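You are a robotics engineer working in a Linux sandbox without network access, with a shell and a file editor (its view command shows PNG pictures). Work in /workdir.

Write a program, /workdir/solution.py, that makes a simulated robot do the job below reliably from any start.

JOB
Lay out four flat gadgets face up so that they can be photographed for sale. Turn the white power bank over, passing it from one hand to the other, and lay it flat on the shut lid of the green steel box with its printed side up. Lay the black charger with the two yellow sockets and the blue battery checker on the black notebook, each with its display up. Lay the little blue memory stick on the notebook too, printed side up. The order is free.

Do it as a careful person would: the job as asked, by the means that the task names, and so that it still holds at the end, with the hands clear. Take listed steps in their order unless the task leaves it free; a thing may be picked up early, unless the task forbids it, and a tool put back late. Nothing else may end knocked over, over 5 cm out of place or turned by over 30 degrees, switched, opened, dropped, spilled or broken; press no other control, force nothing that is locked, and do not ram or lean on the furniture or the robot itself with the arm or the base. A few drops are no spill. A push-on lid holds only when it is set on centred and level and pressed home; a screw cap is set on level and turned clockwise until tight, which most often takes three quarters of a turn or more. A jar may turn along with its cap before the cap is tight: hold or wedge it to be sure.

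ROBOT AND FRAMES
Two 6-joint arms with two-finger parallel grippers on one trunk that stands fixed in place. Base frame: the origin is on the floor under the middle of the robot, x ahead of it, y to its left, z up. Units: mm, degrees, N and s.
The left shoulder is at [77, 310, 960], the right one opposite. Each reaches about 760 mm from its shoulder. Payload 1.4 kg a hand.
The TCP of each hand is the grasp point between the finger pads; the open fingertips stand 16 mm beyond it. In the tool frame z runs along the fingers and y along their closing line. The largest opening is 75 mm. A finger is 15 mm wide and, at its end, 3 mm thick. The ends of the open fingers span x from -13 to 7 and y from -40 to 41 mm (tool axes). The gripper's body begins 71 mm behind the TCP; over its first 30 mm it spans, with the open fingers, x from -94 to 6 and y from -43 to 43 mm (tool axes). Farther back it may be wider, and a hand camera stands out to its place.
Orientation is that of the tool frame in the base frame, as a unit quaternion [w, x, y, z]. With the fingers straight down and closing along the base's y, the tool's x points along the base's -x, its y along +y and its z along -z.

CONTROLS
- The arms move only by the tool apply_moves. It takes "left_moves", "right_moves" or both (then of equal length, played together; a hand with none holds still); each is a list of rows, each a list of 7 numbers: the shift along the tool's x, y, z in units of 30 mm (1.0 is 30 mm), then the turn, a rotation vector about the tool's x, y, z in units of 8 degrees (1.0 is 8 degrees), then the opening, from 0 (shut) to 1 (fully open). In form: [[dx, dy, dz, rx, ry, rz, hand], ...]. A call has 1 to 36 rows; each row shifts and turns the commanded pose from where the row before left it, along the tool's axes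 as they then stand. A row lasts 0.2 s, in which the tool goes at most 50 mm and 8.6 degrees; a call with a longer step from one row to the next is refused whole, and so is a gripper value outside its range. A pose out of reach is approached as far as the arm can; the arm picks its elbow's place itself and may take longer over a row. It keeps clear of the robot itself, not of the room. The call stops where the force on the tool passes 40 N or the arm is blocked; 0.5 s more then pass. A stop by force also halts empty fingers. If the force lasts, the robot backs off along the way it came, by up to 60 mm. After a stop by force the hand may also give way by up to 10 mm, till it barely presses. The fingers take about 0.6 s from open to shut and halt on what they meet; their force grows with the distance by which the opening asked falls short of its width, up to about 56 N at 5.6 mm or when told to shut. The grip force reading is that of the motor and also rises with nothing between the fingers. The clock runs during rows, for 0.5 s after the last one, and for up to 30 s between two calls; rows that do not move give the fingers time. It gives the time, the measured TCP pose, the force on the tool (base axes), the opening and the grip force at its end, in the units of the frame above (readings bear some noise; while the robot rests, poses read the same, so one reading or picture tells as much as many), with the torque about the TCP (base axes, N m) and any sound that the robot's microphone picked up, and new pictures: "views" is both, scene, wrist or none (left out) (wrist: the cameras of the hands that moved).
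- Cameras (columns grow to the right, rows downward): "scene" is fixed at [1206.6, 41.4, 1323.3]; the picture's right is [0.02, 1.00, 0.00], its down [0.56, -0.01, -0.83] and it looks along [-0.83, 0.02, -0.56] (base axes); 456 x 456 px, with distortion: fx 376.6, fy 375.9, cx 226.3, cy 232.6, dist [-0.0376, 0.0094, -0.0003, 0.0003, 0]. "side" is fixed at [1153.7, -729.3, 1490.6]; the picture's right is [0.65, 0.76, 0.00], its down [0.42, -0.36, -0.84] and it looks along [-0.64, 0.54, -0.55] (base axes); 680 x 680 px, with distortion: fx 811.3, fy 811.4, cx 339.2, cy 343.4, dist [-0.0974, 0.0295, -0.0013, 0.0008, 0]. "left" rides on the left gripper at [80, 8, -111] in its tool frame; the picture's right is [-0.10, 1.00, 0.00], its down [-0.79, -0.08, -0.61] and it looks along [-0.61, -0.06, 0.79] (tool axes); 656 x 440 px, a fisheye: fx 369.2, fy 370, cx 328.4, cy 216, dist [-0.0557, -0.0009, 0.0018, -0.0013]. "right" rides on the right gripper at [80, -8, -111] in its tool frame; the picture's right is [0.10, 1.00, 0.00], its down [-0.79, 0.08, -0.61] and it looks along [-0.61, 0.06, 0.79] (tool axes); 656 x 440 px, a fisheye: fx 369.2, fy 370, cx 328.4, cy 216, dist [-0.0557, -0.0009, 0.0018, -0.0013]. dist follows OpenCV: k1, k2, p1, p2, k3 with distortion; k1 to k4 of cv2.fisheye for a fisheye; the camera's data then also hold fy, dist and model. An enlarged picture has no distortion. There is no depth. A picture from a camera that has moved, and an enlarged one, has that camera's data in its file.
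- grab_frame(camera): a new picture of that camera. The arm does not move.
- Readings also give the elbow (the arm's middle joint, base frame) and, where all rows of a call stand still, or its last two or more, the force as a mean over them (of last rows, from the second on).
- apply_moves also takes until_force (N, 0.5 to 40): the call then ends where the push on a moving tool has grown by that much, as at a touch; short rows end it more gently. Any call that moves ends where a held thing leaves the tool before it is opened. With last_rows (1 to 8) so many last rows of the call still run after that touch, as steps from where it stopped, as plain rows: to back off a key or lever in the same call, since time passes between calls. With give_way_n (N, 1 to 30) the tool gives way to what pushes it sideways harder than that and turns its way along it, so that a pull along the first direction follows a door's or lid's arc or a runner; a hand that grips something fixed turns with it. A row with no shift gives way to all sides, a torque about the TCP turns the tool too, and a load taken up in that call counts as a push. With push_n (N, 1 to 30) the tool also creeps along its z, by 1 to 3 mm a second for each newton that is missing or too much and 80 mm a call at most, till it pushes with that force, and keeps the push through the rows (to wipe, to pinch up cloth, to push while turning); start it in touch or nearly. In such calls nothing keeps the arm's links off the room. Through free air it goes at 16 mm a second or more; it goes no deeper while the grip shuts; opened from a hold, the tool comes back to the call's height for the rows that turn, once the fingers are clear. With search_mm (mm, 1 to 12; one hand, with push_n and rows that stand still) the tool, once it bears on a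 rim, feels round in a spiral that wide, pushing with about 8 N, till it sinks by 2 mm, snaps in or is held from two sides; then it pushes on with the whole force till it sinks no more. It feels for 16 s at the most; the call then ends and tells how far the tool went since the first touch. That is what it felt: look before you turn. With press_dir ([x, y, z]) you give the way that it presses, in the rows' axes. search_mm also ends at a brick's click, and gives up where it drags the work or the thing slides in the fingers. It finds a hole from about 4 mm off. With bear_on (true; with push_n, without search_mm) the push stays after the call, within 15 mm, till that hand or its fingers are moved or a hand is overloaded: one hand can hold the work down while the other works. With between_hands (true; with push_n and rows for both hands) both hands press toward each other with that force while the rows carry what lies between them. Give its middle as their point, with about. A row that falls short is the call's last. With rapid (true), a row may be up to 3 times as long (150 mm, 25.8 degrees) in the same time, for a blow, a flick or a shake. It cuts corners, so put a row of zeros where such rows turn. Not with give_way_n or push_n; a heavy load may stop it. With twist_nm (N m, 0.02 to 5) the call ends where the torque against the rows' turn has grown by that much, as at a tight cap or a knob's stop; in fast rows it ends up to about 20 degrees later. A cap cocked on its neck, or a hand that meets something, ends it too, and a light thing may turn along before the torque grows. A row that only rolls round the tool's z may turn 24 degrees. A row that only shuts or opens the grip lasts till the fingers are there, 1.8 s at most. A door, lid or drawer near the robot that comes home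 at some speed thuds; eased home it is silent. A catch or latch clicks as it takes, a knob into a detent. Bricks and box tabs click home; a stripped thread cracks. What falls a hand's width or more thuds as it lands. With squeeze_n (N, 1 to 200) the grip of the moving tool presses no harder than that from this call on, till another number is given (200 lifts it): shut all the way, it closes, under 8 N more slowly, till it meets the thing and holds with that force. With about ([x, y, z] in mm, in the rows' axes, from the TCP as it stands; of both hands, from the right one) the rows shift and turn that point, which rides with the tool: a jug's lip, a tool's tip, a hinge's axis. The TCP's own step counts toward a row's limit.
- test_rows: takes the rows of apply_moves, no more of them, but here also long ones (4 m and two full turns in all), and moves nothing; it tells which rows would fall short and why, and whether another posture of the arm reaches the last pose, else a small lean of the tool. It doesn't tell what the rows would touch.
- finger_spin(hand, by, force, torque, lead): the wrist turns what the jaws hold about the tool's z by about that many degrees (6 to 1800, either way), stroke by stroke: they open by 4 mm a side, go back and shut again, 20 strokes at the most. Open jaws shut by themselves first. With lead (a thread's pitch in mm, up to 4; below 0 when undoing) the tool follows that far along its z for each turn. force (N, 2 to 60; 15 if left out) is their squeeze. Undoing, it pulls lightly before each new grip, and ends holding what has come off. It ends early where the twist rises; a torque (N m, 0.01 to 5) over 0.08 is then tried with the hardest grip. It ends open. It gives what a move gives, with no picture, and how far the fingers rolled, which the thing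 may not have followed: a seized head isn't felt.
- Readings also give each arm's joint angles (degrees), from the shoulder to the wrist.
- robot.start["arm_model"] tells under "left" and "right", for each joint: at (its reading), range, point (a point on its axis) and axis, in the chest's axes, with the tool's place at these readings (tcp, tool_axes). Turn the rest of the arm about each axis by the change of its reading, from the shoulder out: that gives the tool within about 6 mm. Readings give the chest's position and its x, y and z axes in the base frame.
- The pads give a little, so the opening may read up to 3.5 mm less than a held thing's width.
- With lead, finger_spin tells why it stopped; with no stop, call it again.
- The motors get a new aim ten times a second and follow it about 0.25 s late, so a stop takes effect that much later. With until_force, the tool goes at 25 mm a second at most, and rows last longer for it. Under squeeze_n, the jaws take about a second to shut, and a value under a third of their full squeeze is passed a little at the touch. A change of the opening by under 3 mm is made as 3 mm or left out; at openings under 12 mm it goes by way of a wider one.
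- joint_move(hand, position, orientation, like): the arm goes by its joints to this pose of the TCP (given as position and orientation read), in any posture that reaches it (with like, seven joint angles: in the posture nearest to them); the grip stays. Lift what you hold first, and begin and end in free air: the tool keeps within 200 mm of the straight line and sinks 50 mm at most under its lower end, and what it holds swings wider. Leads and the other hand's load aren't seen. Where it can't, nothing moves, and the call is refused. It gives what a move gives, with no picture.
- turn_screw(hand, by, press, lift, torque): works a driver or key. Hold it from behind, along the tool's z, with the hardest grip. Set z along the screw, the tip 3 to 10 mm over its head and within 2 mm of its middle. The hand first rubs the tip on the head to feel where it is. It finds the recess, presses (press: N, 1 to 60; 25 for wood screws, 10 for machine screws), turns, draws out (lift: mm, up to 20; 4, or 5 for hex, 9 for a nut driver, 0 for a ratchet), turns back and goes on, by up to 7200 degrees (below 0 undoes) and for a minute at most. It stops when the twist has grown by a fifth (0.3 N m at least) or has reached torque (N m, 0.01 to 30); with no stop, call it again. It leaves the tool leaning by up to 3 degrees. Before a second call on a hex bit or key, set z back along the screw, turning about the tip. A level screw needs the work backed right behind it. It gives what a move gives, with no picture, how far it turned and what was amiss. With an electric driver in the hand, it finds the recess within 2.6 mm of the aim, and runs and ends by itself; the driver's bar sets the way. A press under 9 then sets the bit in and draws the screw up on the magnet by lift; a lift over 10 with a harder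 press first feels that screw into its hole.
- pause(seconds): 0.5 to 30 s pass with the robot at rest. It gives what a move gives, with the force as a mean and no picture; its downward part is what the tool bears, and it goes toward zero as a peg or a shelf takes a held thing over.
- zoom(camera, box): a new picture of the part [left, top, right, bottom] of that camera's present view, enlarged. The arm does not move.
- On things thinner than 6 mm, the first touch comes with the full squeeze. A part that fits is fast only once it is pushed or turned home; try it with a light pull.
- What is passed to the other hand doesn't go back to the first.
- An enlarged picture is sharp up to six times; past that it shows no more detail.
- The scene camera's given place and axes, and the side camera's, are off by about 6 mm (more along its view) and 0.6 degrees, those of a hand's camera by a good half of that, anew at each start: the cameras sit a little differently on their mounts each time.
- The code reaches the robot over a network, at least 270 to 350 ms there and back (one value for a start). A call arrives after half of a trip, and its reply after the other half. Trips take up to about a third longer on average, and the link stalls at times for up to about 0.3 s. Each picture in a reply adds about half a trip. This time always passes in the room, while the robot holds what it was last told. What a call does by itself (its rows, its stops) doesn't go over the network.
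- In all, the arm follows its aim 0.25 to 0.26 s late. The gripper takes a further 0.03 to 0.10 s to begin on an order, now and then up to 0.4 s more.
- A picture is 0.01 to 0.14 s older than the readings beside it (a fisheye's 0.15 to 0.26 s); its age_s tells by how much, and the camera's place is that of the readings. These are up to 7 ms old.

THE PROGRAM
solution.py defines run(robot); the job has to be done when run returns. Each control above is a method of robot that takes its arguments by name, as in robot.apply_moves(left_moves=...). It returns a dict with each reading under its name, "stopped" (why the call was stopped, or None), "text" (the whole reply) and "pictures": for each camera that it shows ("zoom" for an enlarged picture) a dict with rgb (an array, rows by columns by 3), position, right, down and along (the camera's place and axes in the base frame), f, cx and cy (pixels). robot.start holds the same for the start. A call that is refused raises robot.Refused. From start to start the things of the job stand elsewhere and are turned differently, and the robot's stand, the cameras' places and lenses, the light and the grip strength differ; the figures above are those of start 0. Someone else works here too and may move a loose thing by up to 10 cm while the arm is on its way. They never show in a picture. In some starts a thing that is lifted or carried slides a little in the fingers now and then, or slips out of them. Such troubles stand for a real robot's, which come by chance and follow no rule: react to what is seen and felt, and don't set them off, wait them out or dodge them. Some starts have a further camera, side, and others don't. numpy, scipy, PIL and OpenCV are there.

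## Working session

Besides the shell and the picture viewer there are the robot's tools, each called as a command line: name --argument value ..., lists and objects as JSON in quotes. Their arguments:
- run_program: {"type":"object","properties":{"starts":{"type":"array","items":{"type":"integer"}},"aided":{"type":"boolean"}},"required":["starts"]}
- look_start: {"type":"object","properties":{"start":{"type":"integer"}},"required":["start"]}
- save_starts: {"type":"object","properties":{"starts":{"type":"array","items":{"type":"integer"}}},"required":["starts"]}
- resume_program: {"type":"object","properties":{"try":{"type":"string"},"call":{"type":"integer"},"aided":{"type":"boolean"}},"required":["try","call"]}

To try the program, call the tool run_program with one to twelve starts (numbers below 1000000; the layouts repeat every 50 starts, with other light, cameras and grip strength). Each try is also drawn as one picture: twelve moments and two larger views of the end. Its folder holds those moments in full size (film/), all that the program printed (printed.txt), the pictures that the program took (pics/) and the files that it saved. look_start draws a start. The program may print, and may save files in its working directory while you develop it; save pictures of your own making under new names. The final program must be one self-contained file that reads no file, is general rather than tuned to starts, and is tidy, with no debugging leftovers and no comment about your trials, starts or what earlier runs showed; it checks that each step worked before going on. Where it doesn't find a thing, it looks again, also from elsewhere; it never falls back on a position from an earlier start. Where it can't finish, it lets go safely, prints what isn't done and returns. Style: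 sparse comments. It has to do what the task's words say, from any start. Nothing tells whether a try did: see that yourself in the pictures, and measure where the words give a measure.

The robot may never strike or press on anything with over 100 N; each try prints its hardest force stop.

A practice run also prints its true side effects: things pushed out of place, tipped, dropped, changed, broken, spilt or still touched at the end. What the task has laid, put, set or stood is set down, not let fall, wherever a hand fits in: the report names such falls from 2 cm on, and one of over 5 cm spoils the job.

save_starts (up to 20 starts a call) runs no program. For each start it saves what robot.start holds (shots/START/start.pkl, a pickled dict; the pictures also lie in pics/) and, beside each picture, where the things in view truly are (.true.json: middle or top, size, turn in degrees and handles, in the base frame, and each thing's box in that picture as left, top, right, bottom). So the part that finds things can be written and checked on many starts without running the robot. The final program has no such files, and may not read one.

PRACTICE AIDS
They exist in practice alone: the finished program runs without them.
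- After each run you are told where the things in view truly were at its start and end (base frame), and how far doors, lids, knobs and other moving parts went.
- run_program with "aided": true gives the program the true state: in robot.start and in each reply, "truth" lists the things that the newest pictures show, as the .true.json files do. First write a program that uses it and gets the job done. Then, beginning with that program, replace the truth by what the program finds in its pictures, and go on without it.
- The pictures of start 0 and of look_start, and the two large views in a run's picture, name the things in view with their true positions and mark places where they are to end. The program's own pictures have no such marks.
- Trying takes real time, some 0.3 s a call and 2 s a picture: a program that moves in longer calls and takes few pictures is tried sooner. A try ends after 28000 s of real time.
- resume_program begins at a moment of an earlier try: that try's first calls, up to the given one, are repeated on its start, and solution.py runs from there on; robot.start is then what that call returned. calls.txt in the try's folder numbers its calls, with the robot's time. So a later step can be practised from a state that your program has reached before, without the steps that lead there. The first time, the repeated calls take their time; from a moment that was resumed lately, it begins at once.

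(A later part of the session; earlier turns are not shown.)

```bash
cd /workdir && cat src/b_camera.py dev/z_log.py dev/ed.py dev/mk.sh dev/lg.sh dev/p3.py
```

```text
# ---------------------------------------------------------------- cameras

MAT_PITCH = 14.05
MAT_WAVES = np.array([k / MAT_PITCH * about(2, a)[:2, 0] for k, first in ((3, 0), (3 ** 0.5, 30))
                      for a in (first, first + 60, first + 120)])
WORK_LOW, WORK_HIGH = np.array([170.0, -560.0]), np.array([830.0, 420.0])

# Rim of a finger as its camera sees it, in tool axes; y counts outward from the pad.
FINGER_RIM = np.array([[13, 18.3, -58.2], [7, 7, -15], [6.7, 2, 12.9], [6.3, 0, 13.3], [-3.7, 0, 15.2],
                       [-24.7, 1.3, -1]])
FINGER_HULL = np.r_[FINGER_RIM, [[-47, 0, -31], [-94, 0, -65], [-94, 28, -65], [13, 28, -65]]]


def camera_of(picture):
    u, _, vt = np.linalg.svd(np.array([picture["right"], picture["down"], picture["along"]], float).T)
    return frame(u @ vt, picture["position"])


def camera_mount(hand):
    R = Rotation.from_matrix([[0.0971, -0.7871, -0.6092], [0.9953, 0.0768, 0.0594], [0, -0.6121, 0.7908]]).as_matrix()
    if hand == "left":
        R = np.diag([1, -1, 1]) @ R @ np.diag([-1, 1, 1])
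    return frame(R, [80, 8 * SIDE[hand], -111])


def project(picture, points):
    """Pixels of points given in camera axes, and whether the picture holds them."""
    x, y, z = np.moveaxis(points, -1, 0)
    r = np.hypot(x, y) + 1e-9
    k = picture.get("dist")
    if picture.get("model") == "fisheye":
        t = np.arctan2(r, z)
        t2 = t * t
        scale = t * (1 + t2 * (k[0] + t2 * (k[1] + t2 * (k[2] + t2 * k[3])))) / r
    else:
        scale = 1 / np.maximum(z, 1)
        if k is not None:
            r2 = (r * scale) ** 2
            scale = scale * (1 + r2 * (k[0] + r2 * k[1]))
    u, v = picture["cx"] + picture["f"] * x * scale, picture["cy"] + picture.get("fy", picture["f"]) * y * scale
    rows, columns = picture["rgb"].shape[:2]
    inside = (z > 0.2 * r) & (u > 1) & (u < columns - 2) & (v > 1) & (v < rows - 2)
    return np.stack([u, v], -1).astype(np.float32), inside


def sample(image, pixels, mode=cv2.INTER_LINEAR):
    pixels = np.asarray(pixels, np.float32)
    count = pixels.size // 2
    packed = np.zeros((-(-count // 1024) * 1024, 2), np.float32)
    packed[:count] = pixels.reshape(-1, 2)
    values = cv2.remap(image, packed.reshape(-1, 1024, 2), None, mode)
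    return values.reshape((-1,) + image.shape[2:])[:count].reshape(pixels.shape[:-1] + image.shape[2:])


def blur(image, sigma):
    return cv2.GaussianBlur(np.asarray(image, np.float32), (0, 0), sigma)


def ramp(value, low, high):
    return np.clip((value - low) / (high - low), 0, 1).astype(np.float32)


def disc(size):
    size = 2 * max(1, round(size / 2)) + 1
    return cv2.getStructuringElement(cv2.MORPH_ELLIPSE, (size, size))


def log_gray(picture):
    return np.log(picture["rgb"].mean(2, dtype=np.float32) + 10)


def zoom_boxes(picture):
    """Boxes that cover the work area at a little over a pixel a millimetre."""
    camera = camera_of(picture)
    x, y = grid(*[np.arange(a, b + 1, 20) for a, b in zip(WORK_LOW + 20, WORK_HIGH)]).T
    uv, inside = project(picture, place(inv(camera), stack(x, y, TABLE)))
    uv, limit = uv[inside], np.array(picture["rgb"].shape[1::-1])
    ray = np.r_[(WORK_LOW + WORK_HIGH) / 2, TABLE] - camera[:3, 3]
    size = int(min(limit.min(), limit[0] * 1.1 * picture["f"] * -ray[2] / (ray @ ray)))
    low, high = uv.min(0), uv.max(0)
    counts = np.ceil((high - low - 6) / (size - 6)).astype(int)
    corners = np.clip(grid(*map(np.linspace, low, high - size, counts)), 0, limit - size).astype(int)
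    return [[*c.tolist(), *(c + size).tolist()] for c in corners if ((uv > c) & (uv < c + size)).all(1).sum() > 10]


def stitch(tiles):
    f = np.mean([t["f"] for t in tiles])
    shape = np.array(tiles[0]["rgb"].shape[1::-1])
    low = np.min([-np.array([t["cx"], t["cy"]]) * f / t["f"] for t in tiles], 0)
    high = np.max([(shape - [t["cx"], t["cy"]]) * f / t["f"] for t in tiles], 0)
    size = tuple((high - low).astype(int).tolist())
    across, down = (np.minimum(np.arange(n), np.arange(n)[::-1]).astype(np.float32) for n in shape)
    fade, total, weight = np.minimum(down[:, None], across), 0, 0
    for t in tiles:
        k = f / t["f"]
        M = np.array([[k, 0, -t["cx"] * k - low[0]], [0, k, -t["cy"] * k - low[1]]])
        w = cv2.warpAffine(fade, M, size)
        rgb = cv2.warpAffine(t["rgb"], M, size, flags=cv2.INTER_CUBIC, borderMode=cv2.BORDER_REPLICATE)
        total, weight = total + rgb * w[..., None], weight + w
    rgb = (total / np.maximum(weight, 1e-3)[..., None]).astype(np.uint8)
    return dict(rgb=rgb, f=f, cx=-low[0], cy=-low[1], blind=(weight < 1).astype(np.uint8))


def finger_points(points, width, side):
    return (points + [0, width / 2, 0]) * [1, side, 1]


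def mask_hand(picture, mount, width, load=None):
    """Marks the fingers, and what they hold, as blind spots of a hand's picture."""
    blind = np.zeros(picture["rgb"].shape[:2], np.uint8)
    for hull in [finger_points(FINGER_HULL, width, side) for side in (-1, 1)] + ([] if load is None else [load]):
        dense = (hull[:, None, None] + (hull - hull[:, None])[:, :, None] * np.linspace(0, 1, 6)[:, None])
        uv, _ = project(picture, place(inv(mount), dense.reshape(-1, 3)))
        cv2.fillConvexPoly(blind, cv2.convexHull(uv.astype(np.int32)), 1)
    return dict(picture, blind=cv2.dilate(blind, disc(6)))


def fit_mount(hand, shots):
    """Where a hand's camera sits, from the outline of the fingers in (picture, opening) pairs."""
    mount = camera_mount(hand)
    pieces = [(a + (b - a) * (np.arange(n)[:, None] + 0.5) / n, (b - a) * 0.01)
              for a, b, n in zip(FINGER_RIM[:-1], FINGER_RIM[1:], (30, 30, 8, 12, 30))]
    rim = np.concatenate([np.stack([p, p + step], 1) for p, step in pieces])
    grays = [blur(log_gray(picture), 0.7) for picture, _ in shots]
    shift = np.zeros(3)
    for step, depth, reach in ((1, 3, 9), (0.4, 0.6, 1.3), (0.15, 0.25, 0.4)):
        shifts = shift + grid(spread(reach, step), spread(reach, step), spread(4 * depth, depth))
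        score = 0
        for (picture, width), gray in zip(shots, grays):
            for side in (-1, 1):
                points = place(inv(mount), finger_points(rim, width, side))
                uv, _ = project(picture, points - shifts[:, None, None])
                along = uv[..., 1, :] - uv[..., 0, :]
                out = along[..., ::-1] * [-side, side] / np.linalg.norm(along, axis=-1, keepdims=True)
                contrast = sample(gray, uv[..., 0, :] + out) - sample(gray, uv[..., 0, :] - out)
                score = score + np.clip(contrast, -0.25, 0.25).mean(-1)
        shift = shifts[score.argmax()]
    return mount @ frame(p=shift)


def on_plane(picture, camera, X, Y, z):
    uv, inside = project(picture, ((stack(X, Y, z) - camera[:3, 3]) @ camera[:3, :3]).astype(np.float32))
    if "blind" in picture:
        inside &= sample(picture["blind"], uv, cv2.INTER_NEAREST) == 0
    return uv, inside


def sharp_zone(picture, camera, least):
    """Coarse cells of the table that the picture shows with so many pixels a square millimetre."""
    X, Y = np.meshgrid(np.arange(150, 950, 10.0), np.arange(-650, 650, 10.0), indexing="ij")
    uv, inside = on_plane(picture, camera, X, Y, TABLE)
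    a, b = np.gradient(uv, 10.0, axis=(0, 1))
    inside &= np.abs(a[..., 0] * b[..., 1] - a[..., 1] * b[..., 0]) > least
    return stack(X[inside], Y[inside])


def mat_response(gray, seen, low):
    """Strength and phase of each wave of the mat's pattern, in cells of 4 mm, from a 1 mm top view."""
    def cells(image):
        return blur(cv2.resize(image, (image.shape[1] // 4, image.shape[0] // 4), interpolation=cv2.INTER_AREA), 1.6)

    detail = (gray - blur(gray, 3)) * seen
    energy = np.sqrt(cells(detail * detail)) + 0.02
    x, y = (low[i] + np.arange(gray.shape[i]) for i in (0, 1))
    waves = []
    for kx, ky in MAT_WAVES:
        carrier = np.outer(*(np.exp(-2j * np.pi * phase).astype(np.complex64) for phase in (kx * x, ky * y)))
        waves.append((cells(detail * carrier.real) + 1j * cells(detail * carrier.imag)) / energy)
    waves = np.array(waves)
    return waves, ramp(np.linalg.norm(waves, axis=0), 0.25, 0.4)


def level_camera(picture, camera):
    """True turn and height of a camera, from the regular pattern of the mat; None where that isn't clear."""
    zone = sharp_zone(picture, camera, 0.35)
    if len(zone) < 40 or np.ptp(zone, axis=0).min() < 60:
        return None
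    low, cells = zone.min(0), (np.ptp(zone, axis=0) // 4).astype(int)
    X, Y = np.meshgrid(*(low[i] + np.arange(4 * cells[i]) for i in (0, 1)), indexing="ij")
    gray, camera = log_gray(picture), camera.copy()
    if camera[2, 3] - TABLE < 150:
        gray = blur(gray, 0.8)
    for lag in (2, 2, 2, 5, 12, 25, None):
        uv, seen = on_plane(picture, camera, X, Y, TABLE)
        waves, weight = mat_response(cv2.remap(gray, uv, None, cv2.INTER_CUBIC, borderMode=cv2.BORDER_REPLICATE),
                                     seen, low)
        waves = waves * weight
        if lag is None:
            order = np.abs(waves[:3].sum((1, 2))) / (np.abs(waves[:3]).sum((1, 2)) + 1e-6)
            return camera if order.mean() > 0.85 and weight.sum() > 250 else None
        ray = stack(X[::4, ::4] + 1.5, Y[::4, ::4] + 1.5, TABLE) - camera[:3, 3]
        slope = ray[..., :2] / ray[..., 2:]
        moves = [np.cross(axis, ray) for axis in np.eye(3)] + [UP]
        phase = 2 * np.pi * np.einsum("kc,xycp->kxyp", MAT_WAVES,
                                      np.stack([m[..., :2] - slope * m[..., 2:] for m in moves], -1))
        A, change = [], []
        for a, b in ((np.s_[:, :-lag:2, ::2], np.s_[:, lag::2, ::2]), (np.s_[:, ::2, :-lag:2], np.s_[:, ::2, lag::2])):
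            product = waves[b] * waves[a].conj()
            strong = np.abs(product) > 0.005
            A.append((phase[b] - phase[a])[strong])
            change.append(product[strong])
        A, change = np.concatenate(A), np.concatenate(change)
        if len(change) >= 100:
            x = robust_solve(A, np.angle(change), np.abs(change), 0.2, np.diag([1, 1, 1, 1e-5]))
            camera = frame(turn(np.degrees(x[:3])) @ camera[:3, :3], camera[:3, 3] + x[3] * UP)


def robust_solve(A, b, weight, scale, prior, pull=0):
    w = weight
    for _ in range(5):
        x = np.linalg.solve((A.T * w) @ A + prior, (A.T * w) @ b + pull)
        w = weight / (1 + ((b - A @ x) / scale) ** 2)
    return x


# ======== DEV LOGGING (not part of the final file)
import time as _time, traceback as _tb, pickle as _pk
np.set_printoptions(precision=1, suppress=True, linewidth=200)
_LOG = open("log.txt", "w"); _DEPTH = [0]; _STATE = {"n": 0, "t": 0}
def _fmt(a):
    if isinstance(a, Kind): return a.name
    if isinstance(a, Arm): return a.hand
    if isinstance(a, Carry): return f"Carry({a.kind.name},{a.arm.hand},cost {a.cost:.1f},to {_fmt(a.target)},grasp {_fmt(a.grasp)},{_fmt(a.support)})"
    if isinstance(a, np.ndarray) and a.shape == (4, 4):
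        if a[2, 2] < -0.5 and abs(a[2,1])<0.3:
            return f"<{a[0,3]:.1f} {a[1,3]:.1f} {a[2,3]:.1f} az{np.degrees(np.arctan2(-a[0,1],a[1,1])):.1f} t{np.degrees(np.arcsin(a[2,0])):.1f} r{np.degrees(np.arcsin(a[2,1])):.1f}>"
        if a[2, 2] > 0.999: return f"[{a[0,3]:.1f} {a[1,3]:.1f} {a[2,3]:.1f} y{yaw_of(a):.1f}]"
        return f"({a[:3,3]} {turn_vector(a[:3,:3])})"
    if isinstance(a, np.ndarray): return str(a) if a.size < 14 else f"arr{a.shape}"
    if isinstance(a, (float, np.floating)): return f"{a:.2f}"
    if isinstance(a, (tuple, list)): return "(" + ", ".join(_fmt(x) for x in a[:6]) + ")"
    if isinstance(a, (int, str, bool, type(None), np.bool_)): return str(a)
    return "."
def _log(*a):
    _LOG.write(f"{_STATE['n']:4d} {_STATE['t']:6.1f} " + "  " * _DEPTH[0] + " ".join(x if isinstance(x, str) else _fmt(x) for x in a) + "\n"); _LOG.flush()
def _wrap(owner, name, after=None, enter=True):
    get = (lambda: owner[name]) if isinstance(owner, dict) else (lambda: getattr(owner, name))
    try: f = get()
    except (KeyError, AttributeError): return
    def g(*a, **k):
        args = ", ".join(s for s in map(_fmt, a) if s != ".")
        if enter: _log(f"{name}({args})")
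        _DEPTH[0] += 1
        try: r = f(*a, **k)
        except Exception as e:
            _log(f"!! {name}: {type(e).__name__} {e}"); raise
        finally: _DEPTH[0] -= 1
        extra = after(r, *a) if after else None
        if not enter: _log(f"{name}({args}) -> {_fmt(r)} {extra or ''}")
        elif r is not None or extra: _log(f"  <- {_fmt(r)} {extra or ''}")
        return r
    if isinstance(owner, dict): owner[name] = g
    else: setattr(owner, name, g)
class _Robot:
    def __init__(s, r): s.r, s.start, s.Refused = r, r.start, r.Refused
    def __getattr__(s, name):
        def call(**k):
            out = getattr(s.r, name)(**k); _STATE["n"] += 1; _STATE["t"] = out.get("time", _STATE["t"])
            if out.get("truth"): _STATE["truth"] = out["truth"]
            if out.get("stopped"): _log("STOPPED", str(out["stopped"]))
            if out.get("sound"): _log("SOUND", str(out["sound"]))
            return out
        return call
def _arm(r, s, *a): return f"at {_fmt(s.pose)} w{s.width:.1f} F{np.array(s.link.reply[s.hand+'_force'])}"
def _world(r, s, *a):
    return " ".join(f"{k.name.split()[-1]}{_fmt(T)}" for k, T in s.world.poses.items()) + f" edge {s.world.edge}"
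for _n in "park approach pick lay slide pass_over gadget_step bank_step recover follow_support register set_aside search".split(): _wrap(Job, _n)
_wrap(Job, "survey", _world); _wrap(Job, "run", None, False)
_wrap(Job, "sight", lambda r, s, arm, kind, *a: f"{_fmt(s.world.poses[kind])} hand {_fmt(arm.pose)} res {arm.residue}")
for _n in "line set_width".split(): _wrap(Arm, _n, _arm, False)
_wrap(Arm, "descend", _arm); _wrap(Arm, "travel", _arm); _wrap(Arm, "touch_down", _arm); _wrap(Arm, "trim", lambda r, s, T, *a: f"{s.error(T)}", False)
_look = Arm.look
def _l(s):
    r = _look(s); _log("look", s, "NO LEVEL" if not r[3] else f"dlevel {twist(s.true_pose(r[1]) @ s.mount, r[2])[2:]}")
    if r[3]: _LOOKS.append(dict(n=_STATE["n"], hand=s.hand, q=r[1], camera=r[2], load=s.load and (s.load.kind.name, s.load.grasp), drag=s.drag.copy()))
    return r
_LOOKS, _HELD, _ARMS, _LOADS = [], [], {}, []
_snapshot = Arm.snapshot
def _sn(s):
    r = _snapshot(s); _STATE["shot"] = r; _ARMS[s.hand] = s; return r
Arm.snapshot = _sn
_held = Job.sight_held
def _h(s, arm, kind, T, doubt):
    r = _held(s, arm, kind, T, doubt); _log("held", twist(np.eye(4), inv(T) @ r[0]), r[1])
    _HELD.append(dict(picture=_STATE["shot"][0], camera=_STATE["shot"][2], T=T, doubt=doubt, out=r[0])); return r
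Job.sight_held = _h
_ps = print_strength
def print_strength(v, seen, k, T):
    r = _ps(v, seen, k, T); _log("print", k, str(r[1]), f"{r[0]:.3f}"); return r
Arm.look = _l
for _n in "plan_gadget plan_slide plan_pass".split(): _wrap(globals(), _n, None, False)
_settle = settle
def settle(*a):
    r = _settle(*a)
    if _tb.extract_stack(limit=2)[0].name != "candidates" and (_tb.extract_stack(limit=2)[0].name != "confirm" or r[1] < 0.8): _log("settle", a[2], a[3], "->", r)
    return r
_snap = snap
def snap(*a):
    r = _snap(*a)
    return r
_REC = []
_send = Arm.send
def _s(s, rows):
    _send(s, rows)
    st = [f.name for f in _tb.extract_stack() if f.name not in ("g", "_s", "<module>")]
    _REC.append(dict(n=_STATE["n"], hand=s.hand, cmd=joints_of(s.hand, s.command), q=s.joints, drag=s.drag.copy(), load=s.load and (s.load.kind.name, s.load.grasp), weight=s.weight, w=s.width, stack=st[-6:], rows=len(rows)))
Arm.send = _s
_run = run
def run(robot):
    t = _time.process_time()
    try: _run(_Robot(robot))
    except Exception:
        _log(_tb.format_exc()); print(_tb.format_exc()[-600:])
    _pk.dump(_REC, open("rec.pkl", "wb")); _pk.dump(_HELD, open("held.pkl", "wb"))
    _pk.dump(dict(looks=_LOOKS, arms={h: (a.mount, a.errors, a.looks) for h, a in _ARMS.items()}), open("looks.pkl", "wb"))
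    _log(f"cpu {_time.process_time() - t:.0f}")
    print(f"calls {_STATE['n']} t {_STATE['t']:.0f}")
_wl = Arm.watch_load
def _w(s, p):
    old = s.load.grasp; r = _wl(s, p)
    if r: _log("SLID", s.load.kind, twist(np.eye(4), inv(s.load.grasp) @ old))
    return r
Arm.watch_load = _w
def sub(p,a,b,n=1):
    p='/workdir/src/'+p; s=open(p).read(); assert s.count(a)>=1,(p,a); assert n==0 or s.count(a)==n,(p,a,s.count(a)); open(p,'w').write(s.replace(a,b))
def cut(p,a,b,new):
    p='/workdir/src/'+p; s=open(p).read(); i=s.index(a); j=s.index(b,i); open(p,'w').write(s[:i]+new+s[j:])
#!/bin/bash
cd /workdir; cat src/[a-f]_*.py > solution.py; [ "$1" = final ] || cat dev/z_log.py >> solution.py
python3 -c "import ast;ast.parse(open('solution.py').read())" && python3 -m pyflakes solution.py 2>/dev/null; wc -l solution.py
#!/bin/bash
# brief log
grep -vE "line\(|trim\(|park\(|<- None at|travel\(|look .*dlevel|approach\(|let_go|touch_down|descend|  <- |sight\(|survey\(|carry\(|pick\(|sight_load\(|set_width|sight_held|print |_step\(" /workdir/runs/$1/log.txt | grep -vE "!! (approach|pick|carry|gadget_step|bank_step|lay|slide)" | sed -E 's/^ *([0-9]+) +[0-9.]+ +/\1 /' | cut -c1-${2:-170}
from lib import *
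class FL:
    def __init__(s): s.reply={h+'_orientation':[0,0,1,0] for h in SIDE}|{h+'_position':[300,300*SIDE[h],950] for h in SIDE}
def mk(s,rng=None):
    w=World(); th=truth(s)
    for k in KINDS: T=truepose(th,k); w.poses[k]=flat(*T[:2,3],TABLE+k.size[2]/2,yaw_of(T))
    arms=[Arm(FL(),h) for h in SIDE]
    return w,arms
def tilt_of(G): return np.degrees(np.arctan2(G[:2,2]@-G[:2,0]/np.linalg.norm(G[:2,0]),-G[2,2]))
def poly(im,k,T,c): cv2.polylines(im,[cv2.convexHull((corners_of(k,T)[:,:2]-WORK_LOW)[:,::-1].astype(np.int32))],True,c,2)
if __name__=='__main__':
  ims=[]; rng=np.random.default_rng(0)
  for s in map(int,sys.argv[1:]):
    w,arms=mk(s); out='%d'%s; t0=time.time(); im=np.zeros((660,980,3),np.uint8)
    for k,T in w.poses.items(): poly(im,k,T,(255,255,255))
    for it in range(8):
        rem=[k for k in GADGETS if not w.lies_on(k,NOTEBOOK,-4)]
        if not rem: break
        pl=plan_gadget(w,arms,rem)
        if pl is None: out+=' | STUCK'; break
        q=pl.arm.modelled_joints(pl.target@pl.grasp)
        out+=' | %s %s t%.0f c%.1f e%.0f%s'%(pl.kind.name[:3],pl.arm.hand[0],tilt_of(pl.grasp),pl.cost,q[2]-13.8,' i%.0f'%w.inset(pl.kind,pl.target,NOTEBOOK) if pl.support else ' RELAY')
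        w.poses[pl.kind]=pl.target@flat(*rng.normal(0,2,2),0,rng.normal(0,1)); poly(im,pl.kind,w.poses[pl.kind],(0,255,255) if pl.support else (255,0,255))
    print(out,'%.1fs'%(time.time()-t0)); ims.append(cv2.resize(im,None,fx=.45,fy=.45,interpolation=cv2.INTER_AREA))
  save('a',sheet(ims,3))
```

```bash
cd /workdir && cat dev/t10.py dev/lib.py dev/s1.py; dev/lg.sh 018_start156 200 | head -150
```

```text
from t7 import *
out=[]
for run in sorted(glob.glob('/workdir/runs/01[4-8]*')):
    rec=pickle.load(open(run+'/rec.pkl','rb')); d=pickle.load(open(run+'/looks.pkl','rb')); log=open(run+'/log.txt').read()
    B=flat(*map(float,re.search(r'box\[(\S+) (\S+) (\S+) y(\S+)\]',log).groups()))
    for s in sights(run):
        if s['kind'] is not BANK or s['fit']<0.55 or s['close']: continue
        r=[r for r in rec if r['n']<=s['n']][-1]
        pic=mask_hand(s['pic'],d['arms'][r['hand']][0],r['w'])
        v=View(pic,s['camera'],s['exp'][:2,3]-90,s['exp'][:2,3]+90,0.5); j=Job.__new__(Job); j.world=World(); j.world.poses={BOX:B}
        seen=j.unhidden(v,BANK,j.world.under(BANK,s['got']))
        p,inv_=print_strength(v,seen,BANK,s['got']); out.append((p,inv_,r['w'],run[-11:-9]+'/'+run[-3:]+':%d'%s['n']))
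o=sorted(out); print(len(o),sum(x[1] for x in o)); print(' '.join('%s=%.3f%s(%d)'%(x[3],x[0],'' if x[1] else '?',x[2]) for x in o[-36:]))
import glob,json,pickle,time,sys,os
src=''.join(open(f).read() for f in sorted(glob.glob('/workdir/src/[a-y]_*.py')))
open('/tmp/sol.py','w').write(src); sys.path.insert(0,'/tmp')
from sol import *
import sol
from geo import truth,start,load,save
np.set_printoptions(precision=2,suppress=True,linewidth=220)
SS=[0,3,5,10,11,12,13,15,17,20,26,27]
NAMES={CHARGER:'black dual charger',CHECKER:'blue battery checker',STICK:'usb stick',BANK:'power bank',NOTEBOOK:'notebook',BOX:'green steel battery box'}
def truepose(th,k):
    t=th[NAMES[k]]; return flat(*t['centre'],t['yaw']+(90 if k in(BANK,NOTEBOOK) else 0))@frame(p={STICK:(-6,0,0),NOTEBOOK:(0,-3.5,0),BOX:(0,7,0)}.get(k,(0,0,0)))
def survey(s):
    f=f'/tmp/sv{s}.pkl'
    if not os.path.exists(f):
        t=[load(f[:-4]) for f in sorted(glob.glob(f'/workdir/runs/005_start{s}/pics/*_zoom.png'))]; p=stitch(t); pickle.dump((p,level_camera(p,camera_of(t[0]))),open(f,'wb'))
    return pickle.load(open(f,'rb'))
def draw(im,view,k,T,col=(255,0,0)):
    rim,_=outline(k,T,view.eye,4)
    for u in view.pixels(rim): cv2.circle(im,(int(round(u[0])),int(round(u[1]))),0,col,-1)
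    u=view.pixels(place(T,np.array([[0,0,k.size[2]/2],[k.size[0]/2,0,k.size[2]/2]]))).round().astype(int); cv2.line(im,tuple(u[0].tolist()),tuple(u[1].tolist()),col,1)
def g3(a): return np.repeat((np.clip(a,0,1)*255).astype(np.uint8)[...,None],3,2)
def regsurvey(s):
    p,cam=survey(s); v=View(p,cam,WORK_LOW-[60,0],WORK_HIGH,1); G=truepose(truth(s),BANK); T=max(candidates(v,v.seen,BANK),key=lambda c:c[1])[0]
    cam=shifted(cam,np.r_[(G-T)[:2,3],0]); return p,cam
def sheet(ims,n):
    ims=ims+[ims[0]*0]*(-len(ims)%n); return np.vstack([np.hstack(ims[i:i+n]) for i in range(0,len(ims),n)])
from lib import *
import re
def sights(run):
    d=pickle.load(open(run+'/looks.pkl','rb')); lines=open(run+'/log.txt').read().split('\n')
    pics=[(f[:-4],load(f[:-4])) for f in sorted(glob.glob(run+'/pics/*_left.png')+glob.glob(run+'/pics/*_right.png'))]
    for i,l in enumerate(lines):
        m=re.match(r' *(\d+) +\S+ +settle (charger|checker|power bank|memory stick) \[(\S+) (\S+) (\S+) y(\S+)\] -> \(\[(\S+) (\S+) (\S+) y(\S+)\], (\S+)\)',l)
        if m and 'look' in lines[i-1] and 'sight(' in lines[i-2]:
            L=[x for x in d['looks'] if x['n']==int(m[1])]
            if not L: continue
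            L=L[0]; k=[k for k in KINDS if k.name==m[2]][0]
            f,p=min([x for x in pics if L['hand'] in x[0][-6:]],key=lambda x:np.abs(joints_of(L['hand'],camera_of(x[1])@inv(camera_mount(L['hand'])))-L['q']).max())
            yield dict(n=L['n'],kind=k,pic=mask_hand(p,d['arms'][L['hand']][0],GRIPS[k][0]),camera=L['camera'],exp=flat(*map(float,m.groups()[2:6])),got=flat(*map(float,m.groups()[6:10])),fit=float(m[11]),close='True' in lines[i-2],tilt=np.degrees(np.arcsin((L['camera']@inv(camera_mount(L['hand'])))[2,0]*-1)))
if __name__=='__main__':
  for run in sorted(glob.glob('/workdir/runs/012*')):
    for s in sights(run):
        k=s['kind']
        if k not in (CHARGER,CHECKER) or s['tilt']<15: continue
        v=View(s['pic'],s['camera'],s['exp'][:2,3]-170,s['exp'][:2,3]+170,0.5)
        T,f=best_of(around(s['exp'],24,1.5,0,1),lambda P:end_match(v,k,P)); T,f=best_of(around(T,1.5,.5,0,1),lambda P:end_match(v,k,P))
        far=around(s['exp'],80,2,0,1); far=far[distance(far,T)>25]
        print(run[-2:],s['n'],k.name,'t%.0f'%s['tilt'],'C' if s['close'] else ' ','face %.2f end %.2f false %.2f'%(s['fit'],f,end_match(v,k,far).max()),(inv(s['got'])@T)[:2,3])
8 register(left)
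9 settle checker [343.1 -88.5 729.0 y19.6] -> ([349.9 -82.2 729.0 y19.2], 0.97)
9 settle charger [364.2 -248.4 736.5 y-58.6] -> ([372.1 -242.5 736.5 y-58.6], 0.50)
9 settle memory stick [470.2 -397.7 724.5 y-24.1] -> ([478.8 -394.7 724.5 y-24.0], 0.23)
9 register(right)
10 settle checker [343.1 -88.5 729.0 y19.6] -> ([339.7 -87.1 729.0 y19.2], 0.69)
10 settle charger [364.2 -248.4 736.5 y-58.6] -> ([361.9 -246.0 736.5 y-57.6], 1.08)
10 settle memory stick [470.2 -397.7 724.5 y-24.1] -> ([468.6 -396.8 724.5 y-26.1], 0.89)
12 plan_gadget((left, right), (charger, checker, memory stick)) -> Carry(charger,right,cost 0.8,to [577.9 -47.5 749.5 y-6.9],grasp <-3.9 0.0 7.0 az-0.0 t-27.0 r0.0>,notebook) 
14 settle charger [364.2 -248.4 736.5 y-58.6] -> ([364.4 -248.6 736.5 y-58.0], 1.05)
16 settle charger [364.2 -248.4 736.5 y-58.0] -> ([364.1 -249.1 736.5 y-57.6], 1.03)
20 lay(right, [577.9 -47.5 749.5 y-6.9], notebook)
21 STOPPED stopped in row 5 (right hand): the held thing left the tool; the commanded pose is now the measured one
21 !! travel: Setback the right arm was stopped: stopped in row 5 (right hand): the held thing left the tool; the commanded pose is now the measured one
21 recover()
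31 settle memory stick [470.2 -397.7 724.5 y-24.1] -> ([470.4 -397.7 724.5 y-24.0], 0.75)
31 register(left)
32 settle checker [343.1 -88.5 729.0 y19.6] -> ([343.1 -88.5 729.0 y19.2], 0.94)
32 settle charger [364.2 -247.5 736.5 y-56.0] -> ([365.3 -248.2 736.5 y-56.0], 0.49)
32 settle memory stick [470.4 -397.7 724.5 y-24.0] -> ([465.9 -398.9 724.5 y158.8], 0.22)
34 plan_gadget((left, right), (charger, checker, memory stick)) -> Carry(checker,right,cost 0.8,to [585.0 -139.0 742.0 y-96.9],grasp <-1.7 0.0 10.1 az-0.0 t10.0 r0.0>,notebook) 
36 settle checker [343.1 -88.5 729.0 y19.6] -> ([344.1 -89.8 729.0 y19.6], 1.10)
38 settle checker [343.1 -88.5 729.0 y19.6] -> ([343.0 -88.1 729.0 y19.6], 1.12)
42 lay(right, [585.0 -139.0 742.0 y-96.9], notebook)
44 follow_support(right, notebook)
45 settle notebook [578.8 -89.9 726.5 y83.1] -> ([578.9 -90.4 726.5 y83.1], 0.93)
56 settle memory stick [470.4 -397.7 724.5 y-24.0] -> ([470.2 -397.7 724.5 y-24.0], 0.75)
56 register(left)
57 settle checker [583.0 -138.3 742.0 y-96.9] -> ([582.3 -138.2 742.0 y-97.3], 0.67)
57 settle charger [364.2 -247.5 736.5 y-56.0] -> ([364.8 -247.4 736.5 y-56.4], 0.50)
57 settle memory stick [470.2 -397.7 724.5 y-24.0] -> ([472.4 -401.5 724.5 y-21.3], 0.21)
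59 plan_gadget((left, right), (charger, memory stick)) -> Carry(memory stick,right,cost 0.8,to [523.9 -143.8 737.5 y83.1],grasp <-3.0 0.0 12.5 az-0.0 t-0.0 r0.0>,notebook) 
61 settle memory stick [470.2 -397.7 724.5 y-24.0] -> ([468.8 -400.3 724.5 y-23.8], 1.00)
63 settle memory stick [470.2 -397.7 724.5 y-23.8] -> ([470.4 -397.6 724.5 y-24.2], 1.00)
68 lay(right, [523.9 -143.8 737.5 y83.1], notebook)
70 follow_support(right, notebook)
71 settle notebook [578.8 -90.0 726.5 y83.1] -> ([578.9 -90.2 726.5 y82.9], 0.90)
85 plan_gadget((left, right), (charger)) -> Carry(charger,right,cost 3.1,to [591.1 -37.3 749.5 y-7.1],grasp <10.9 0.0 6.6 az-0.0 t-34.0 r0.0>,notebook) 
87 settle charger [364.2 -247.5 736.5 y-56.0] -> ([365.4 -246.1 736.5 y-55.4], 1.07)
89 settle charger [364.2 -247.5 736.5 y-55.4] -> ([364.3 -248.9 736.5 y-55.4], 0.96)
93 lay(right, [591.1 -37.3 749.5 y-7.1], notebook)
95 follow_support(right, notebook)
96 settle notebook [578.5 -90.2 726.5 y82.9] -> ([578.1 -90.5 726.5 y82.8], 0.85)
112 plan_slide((right), power bank) -> (right, <428.6 83.5 752.6 az-60.0 t10.0 r0.0>, [-20. -20.   0.]) 
112 slide(power bank, right, <428.6 83.5 752.6 az-60.0 t10.0 r0.0>, [-20. -20.   0.])
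114 settle power bank [427.3 85.7 728.0 y177.3] -> ([426.8 87.1 728.0 y177.2], 0.98)
116 settle power bank [427.3 85.7 728.0 y177.2] -> ([427.2 86.4 728.0 y177.2], 0.95)
132 settle power bank [409.7 75.9 728.0 y177.4] -> ([409.6 73.7 728.0 y177.3], 0.89)
134 settle power bank [409.7 75.9 728.0 y177.3] -> ([411.9 75.0 728.0 y177.4], 0.82)
136 settle power bank [409.7 75.9 728.0 y177.4] -> ([420.4 75.6 728.0 y177.4], 0.79)
140 pass_over(power bank)
140 plan_pass(power bank, right, ([-28.6  -0.   -9.3] [ -52.6   -0.  -172.1]), left, <14.2 0.0 10.1 az-0.0 t-25.0 r0.0>) -> ([ 400. -140.  930.] [-89.4  11.8  11.8]) 
141 STOPPED stopped in row 13 (right hand): the held thing left the tool; the commanded pose is now the measured one
141 !! travel: Setback the right arm was stopped: stopped in row 13 (right hand): the held thing left the tool; the commanded pose is now the measured one
141 !! pass_over: Setback the right arm was stopped: stopped in row 13 (right hand): the held thing left the tool; the commanded pose is now the measured one
141 recover()
151 settle power bank [409.7 75.9 728.0 y177.4] -> ([404.9 78.6 728.0 y-179.6], 0.13)
155 settle power bank [369.3 80.9 728.0 y99.9] -> ([370.2 82.9 728.0 y100.4], 0.99)
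161 settle power bank [369.3 80.9 728.0 y100.4] -> ([369.3 81.4 728.0 y100.4], 0.97)
165 pass_over(power bank)
165 plan_pass(power bank, right, ([-26.2  -0.  -10.3] [ 31.3   0.  177.3]), left, <14.2 0.0 10.1 az-0.0 t-25.0 r0.0>) -> ([400. -20. 910.] [-87.8  23.5  23.5]) 
168 held [ 0.7  2.   3.2 -0.1 -3.2  0.9] 0.80
170 held [ 1.2 -0.6 -1.2 -0.1 -0.3 -0.4] 0.73
172 held [ 0.4  0.  -0.3  0.2 -0.1  0. ] 0.78
178 lay(left, [415.7 248.9 802.0 y-0.1], box)
180 follow_support(left, box)
181 settle box [415.7 243.9 756.5 y-0.1] -> ([419.8 242.8 756.5 y-0.8], 0.84)
194 recover()
202 recover()
210 recover()
218 recover()
226 recover()
234 recover()
242 recover()
242 run() -> None 
242 cpu 42
```

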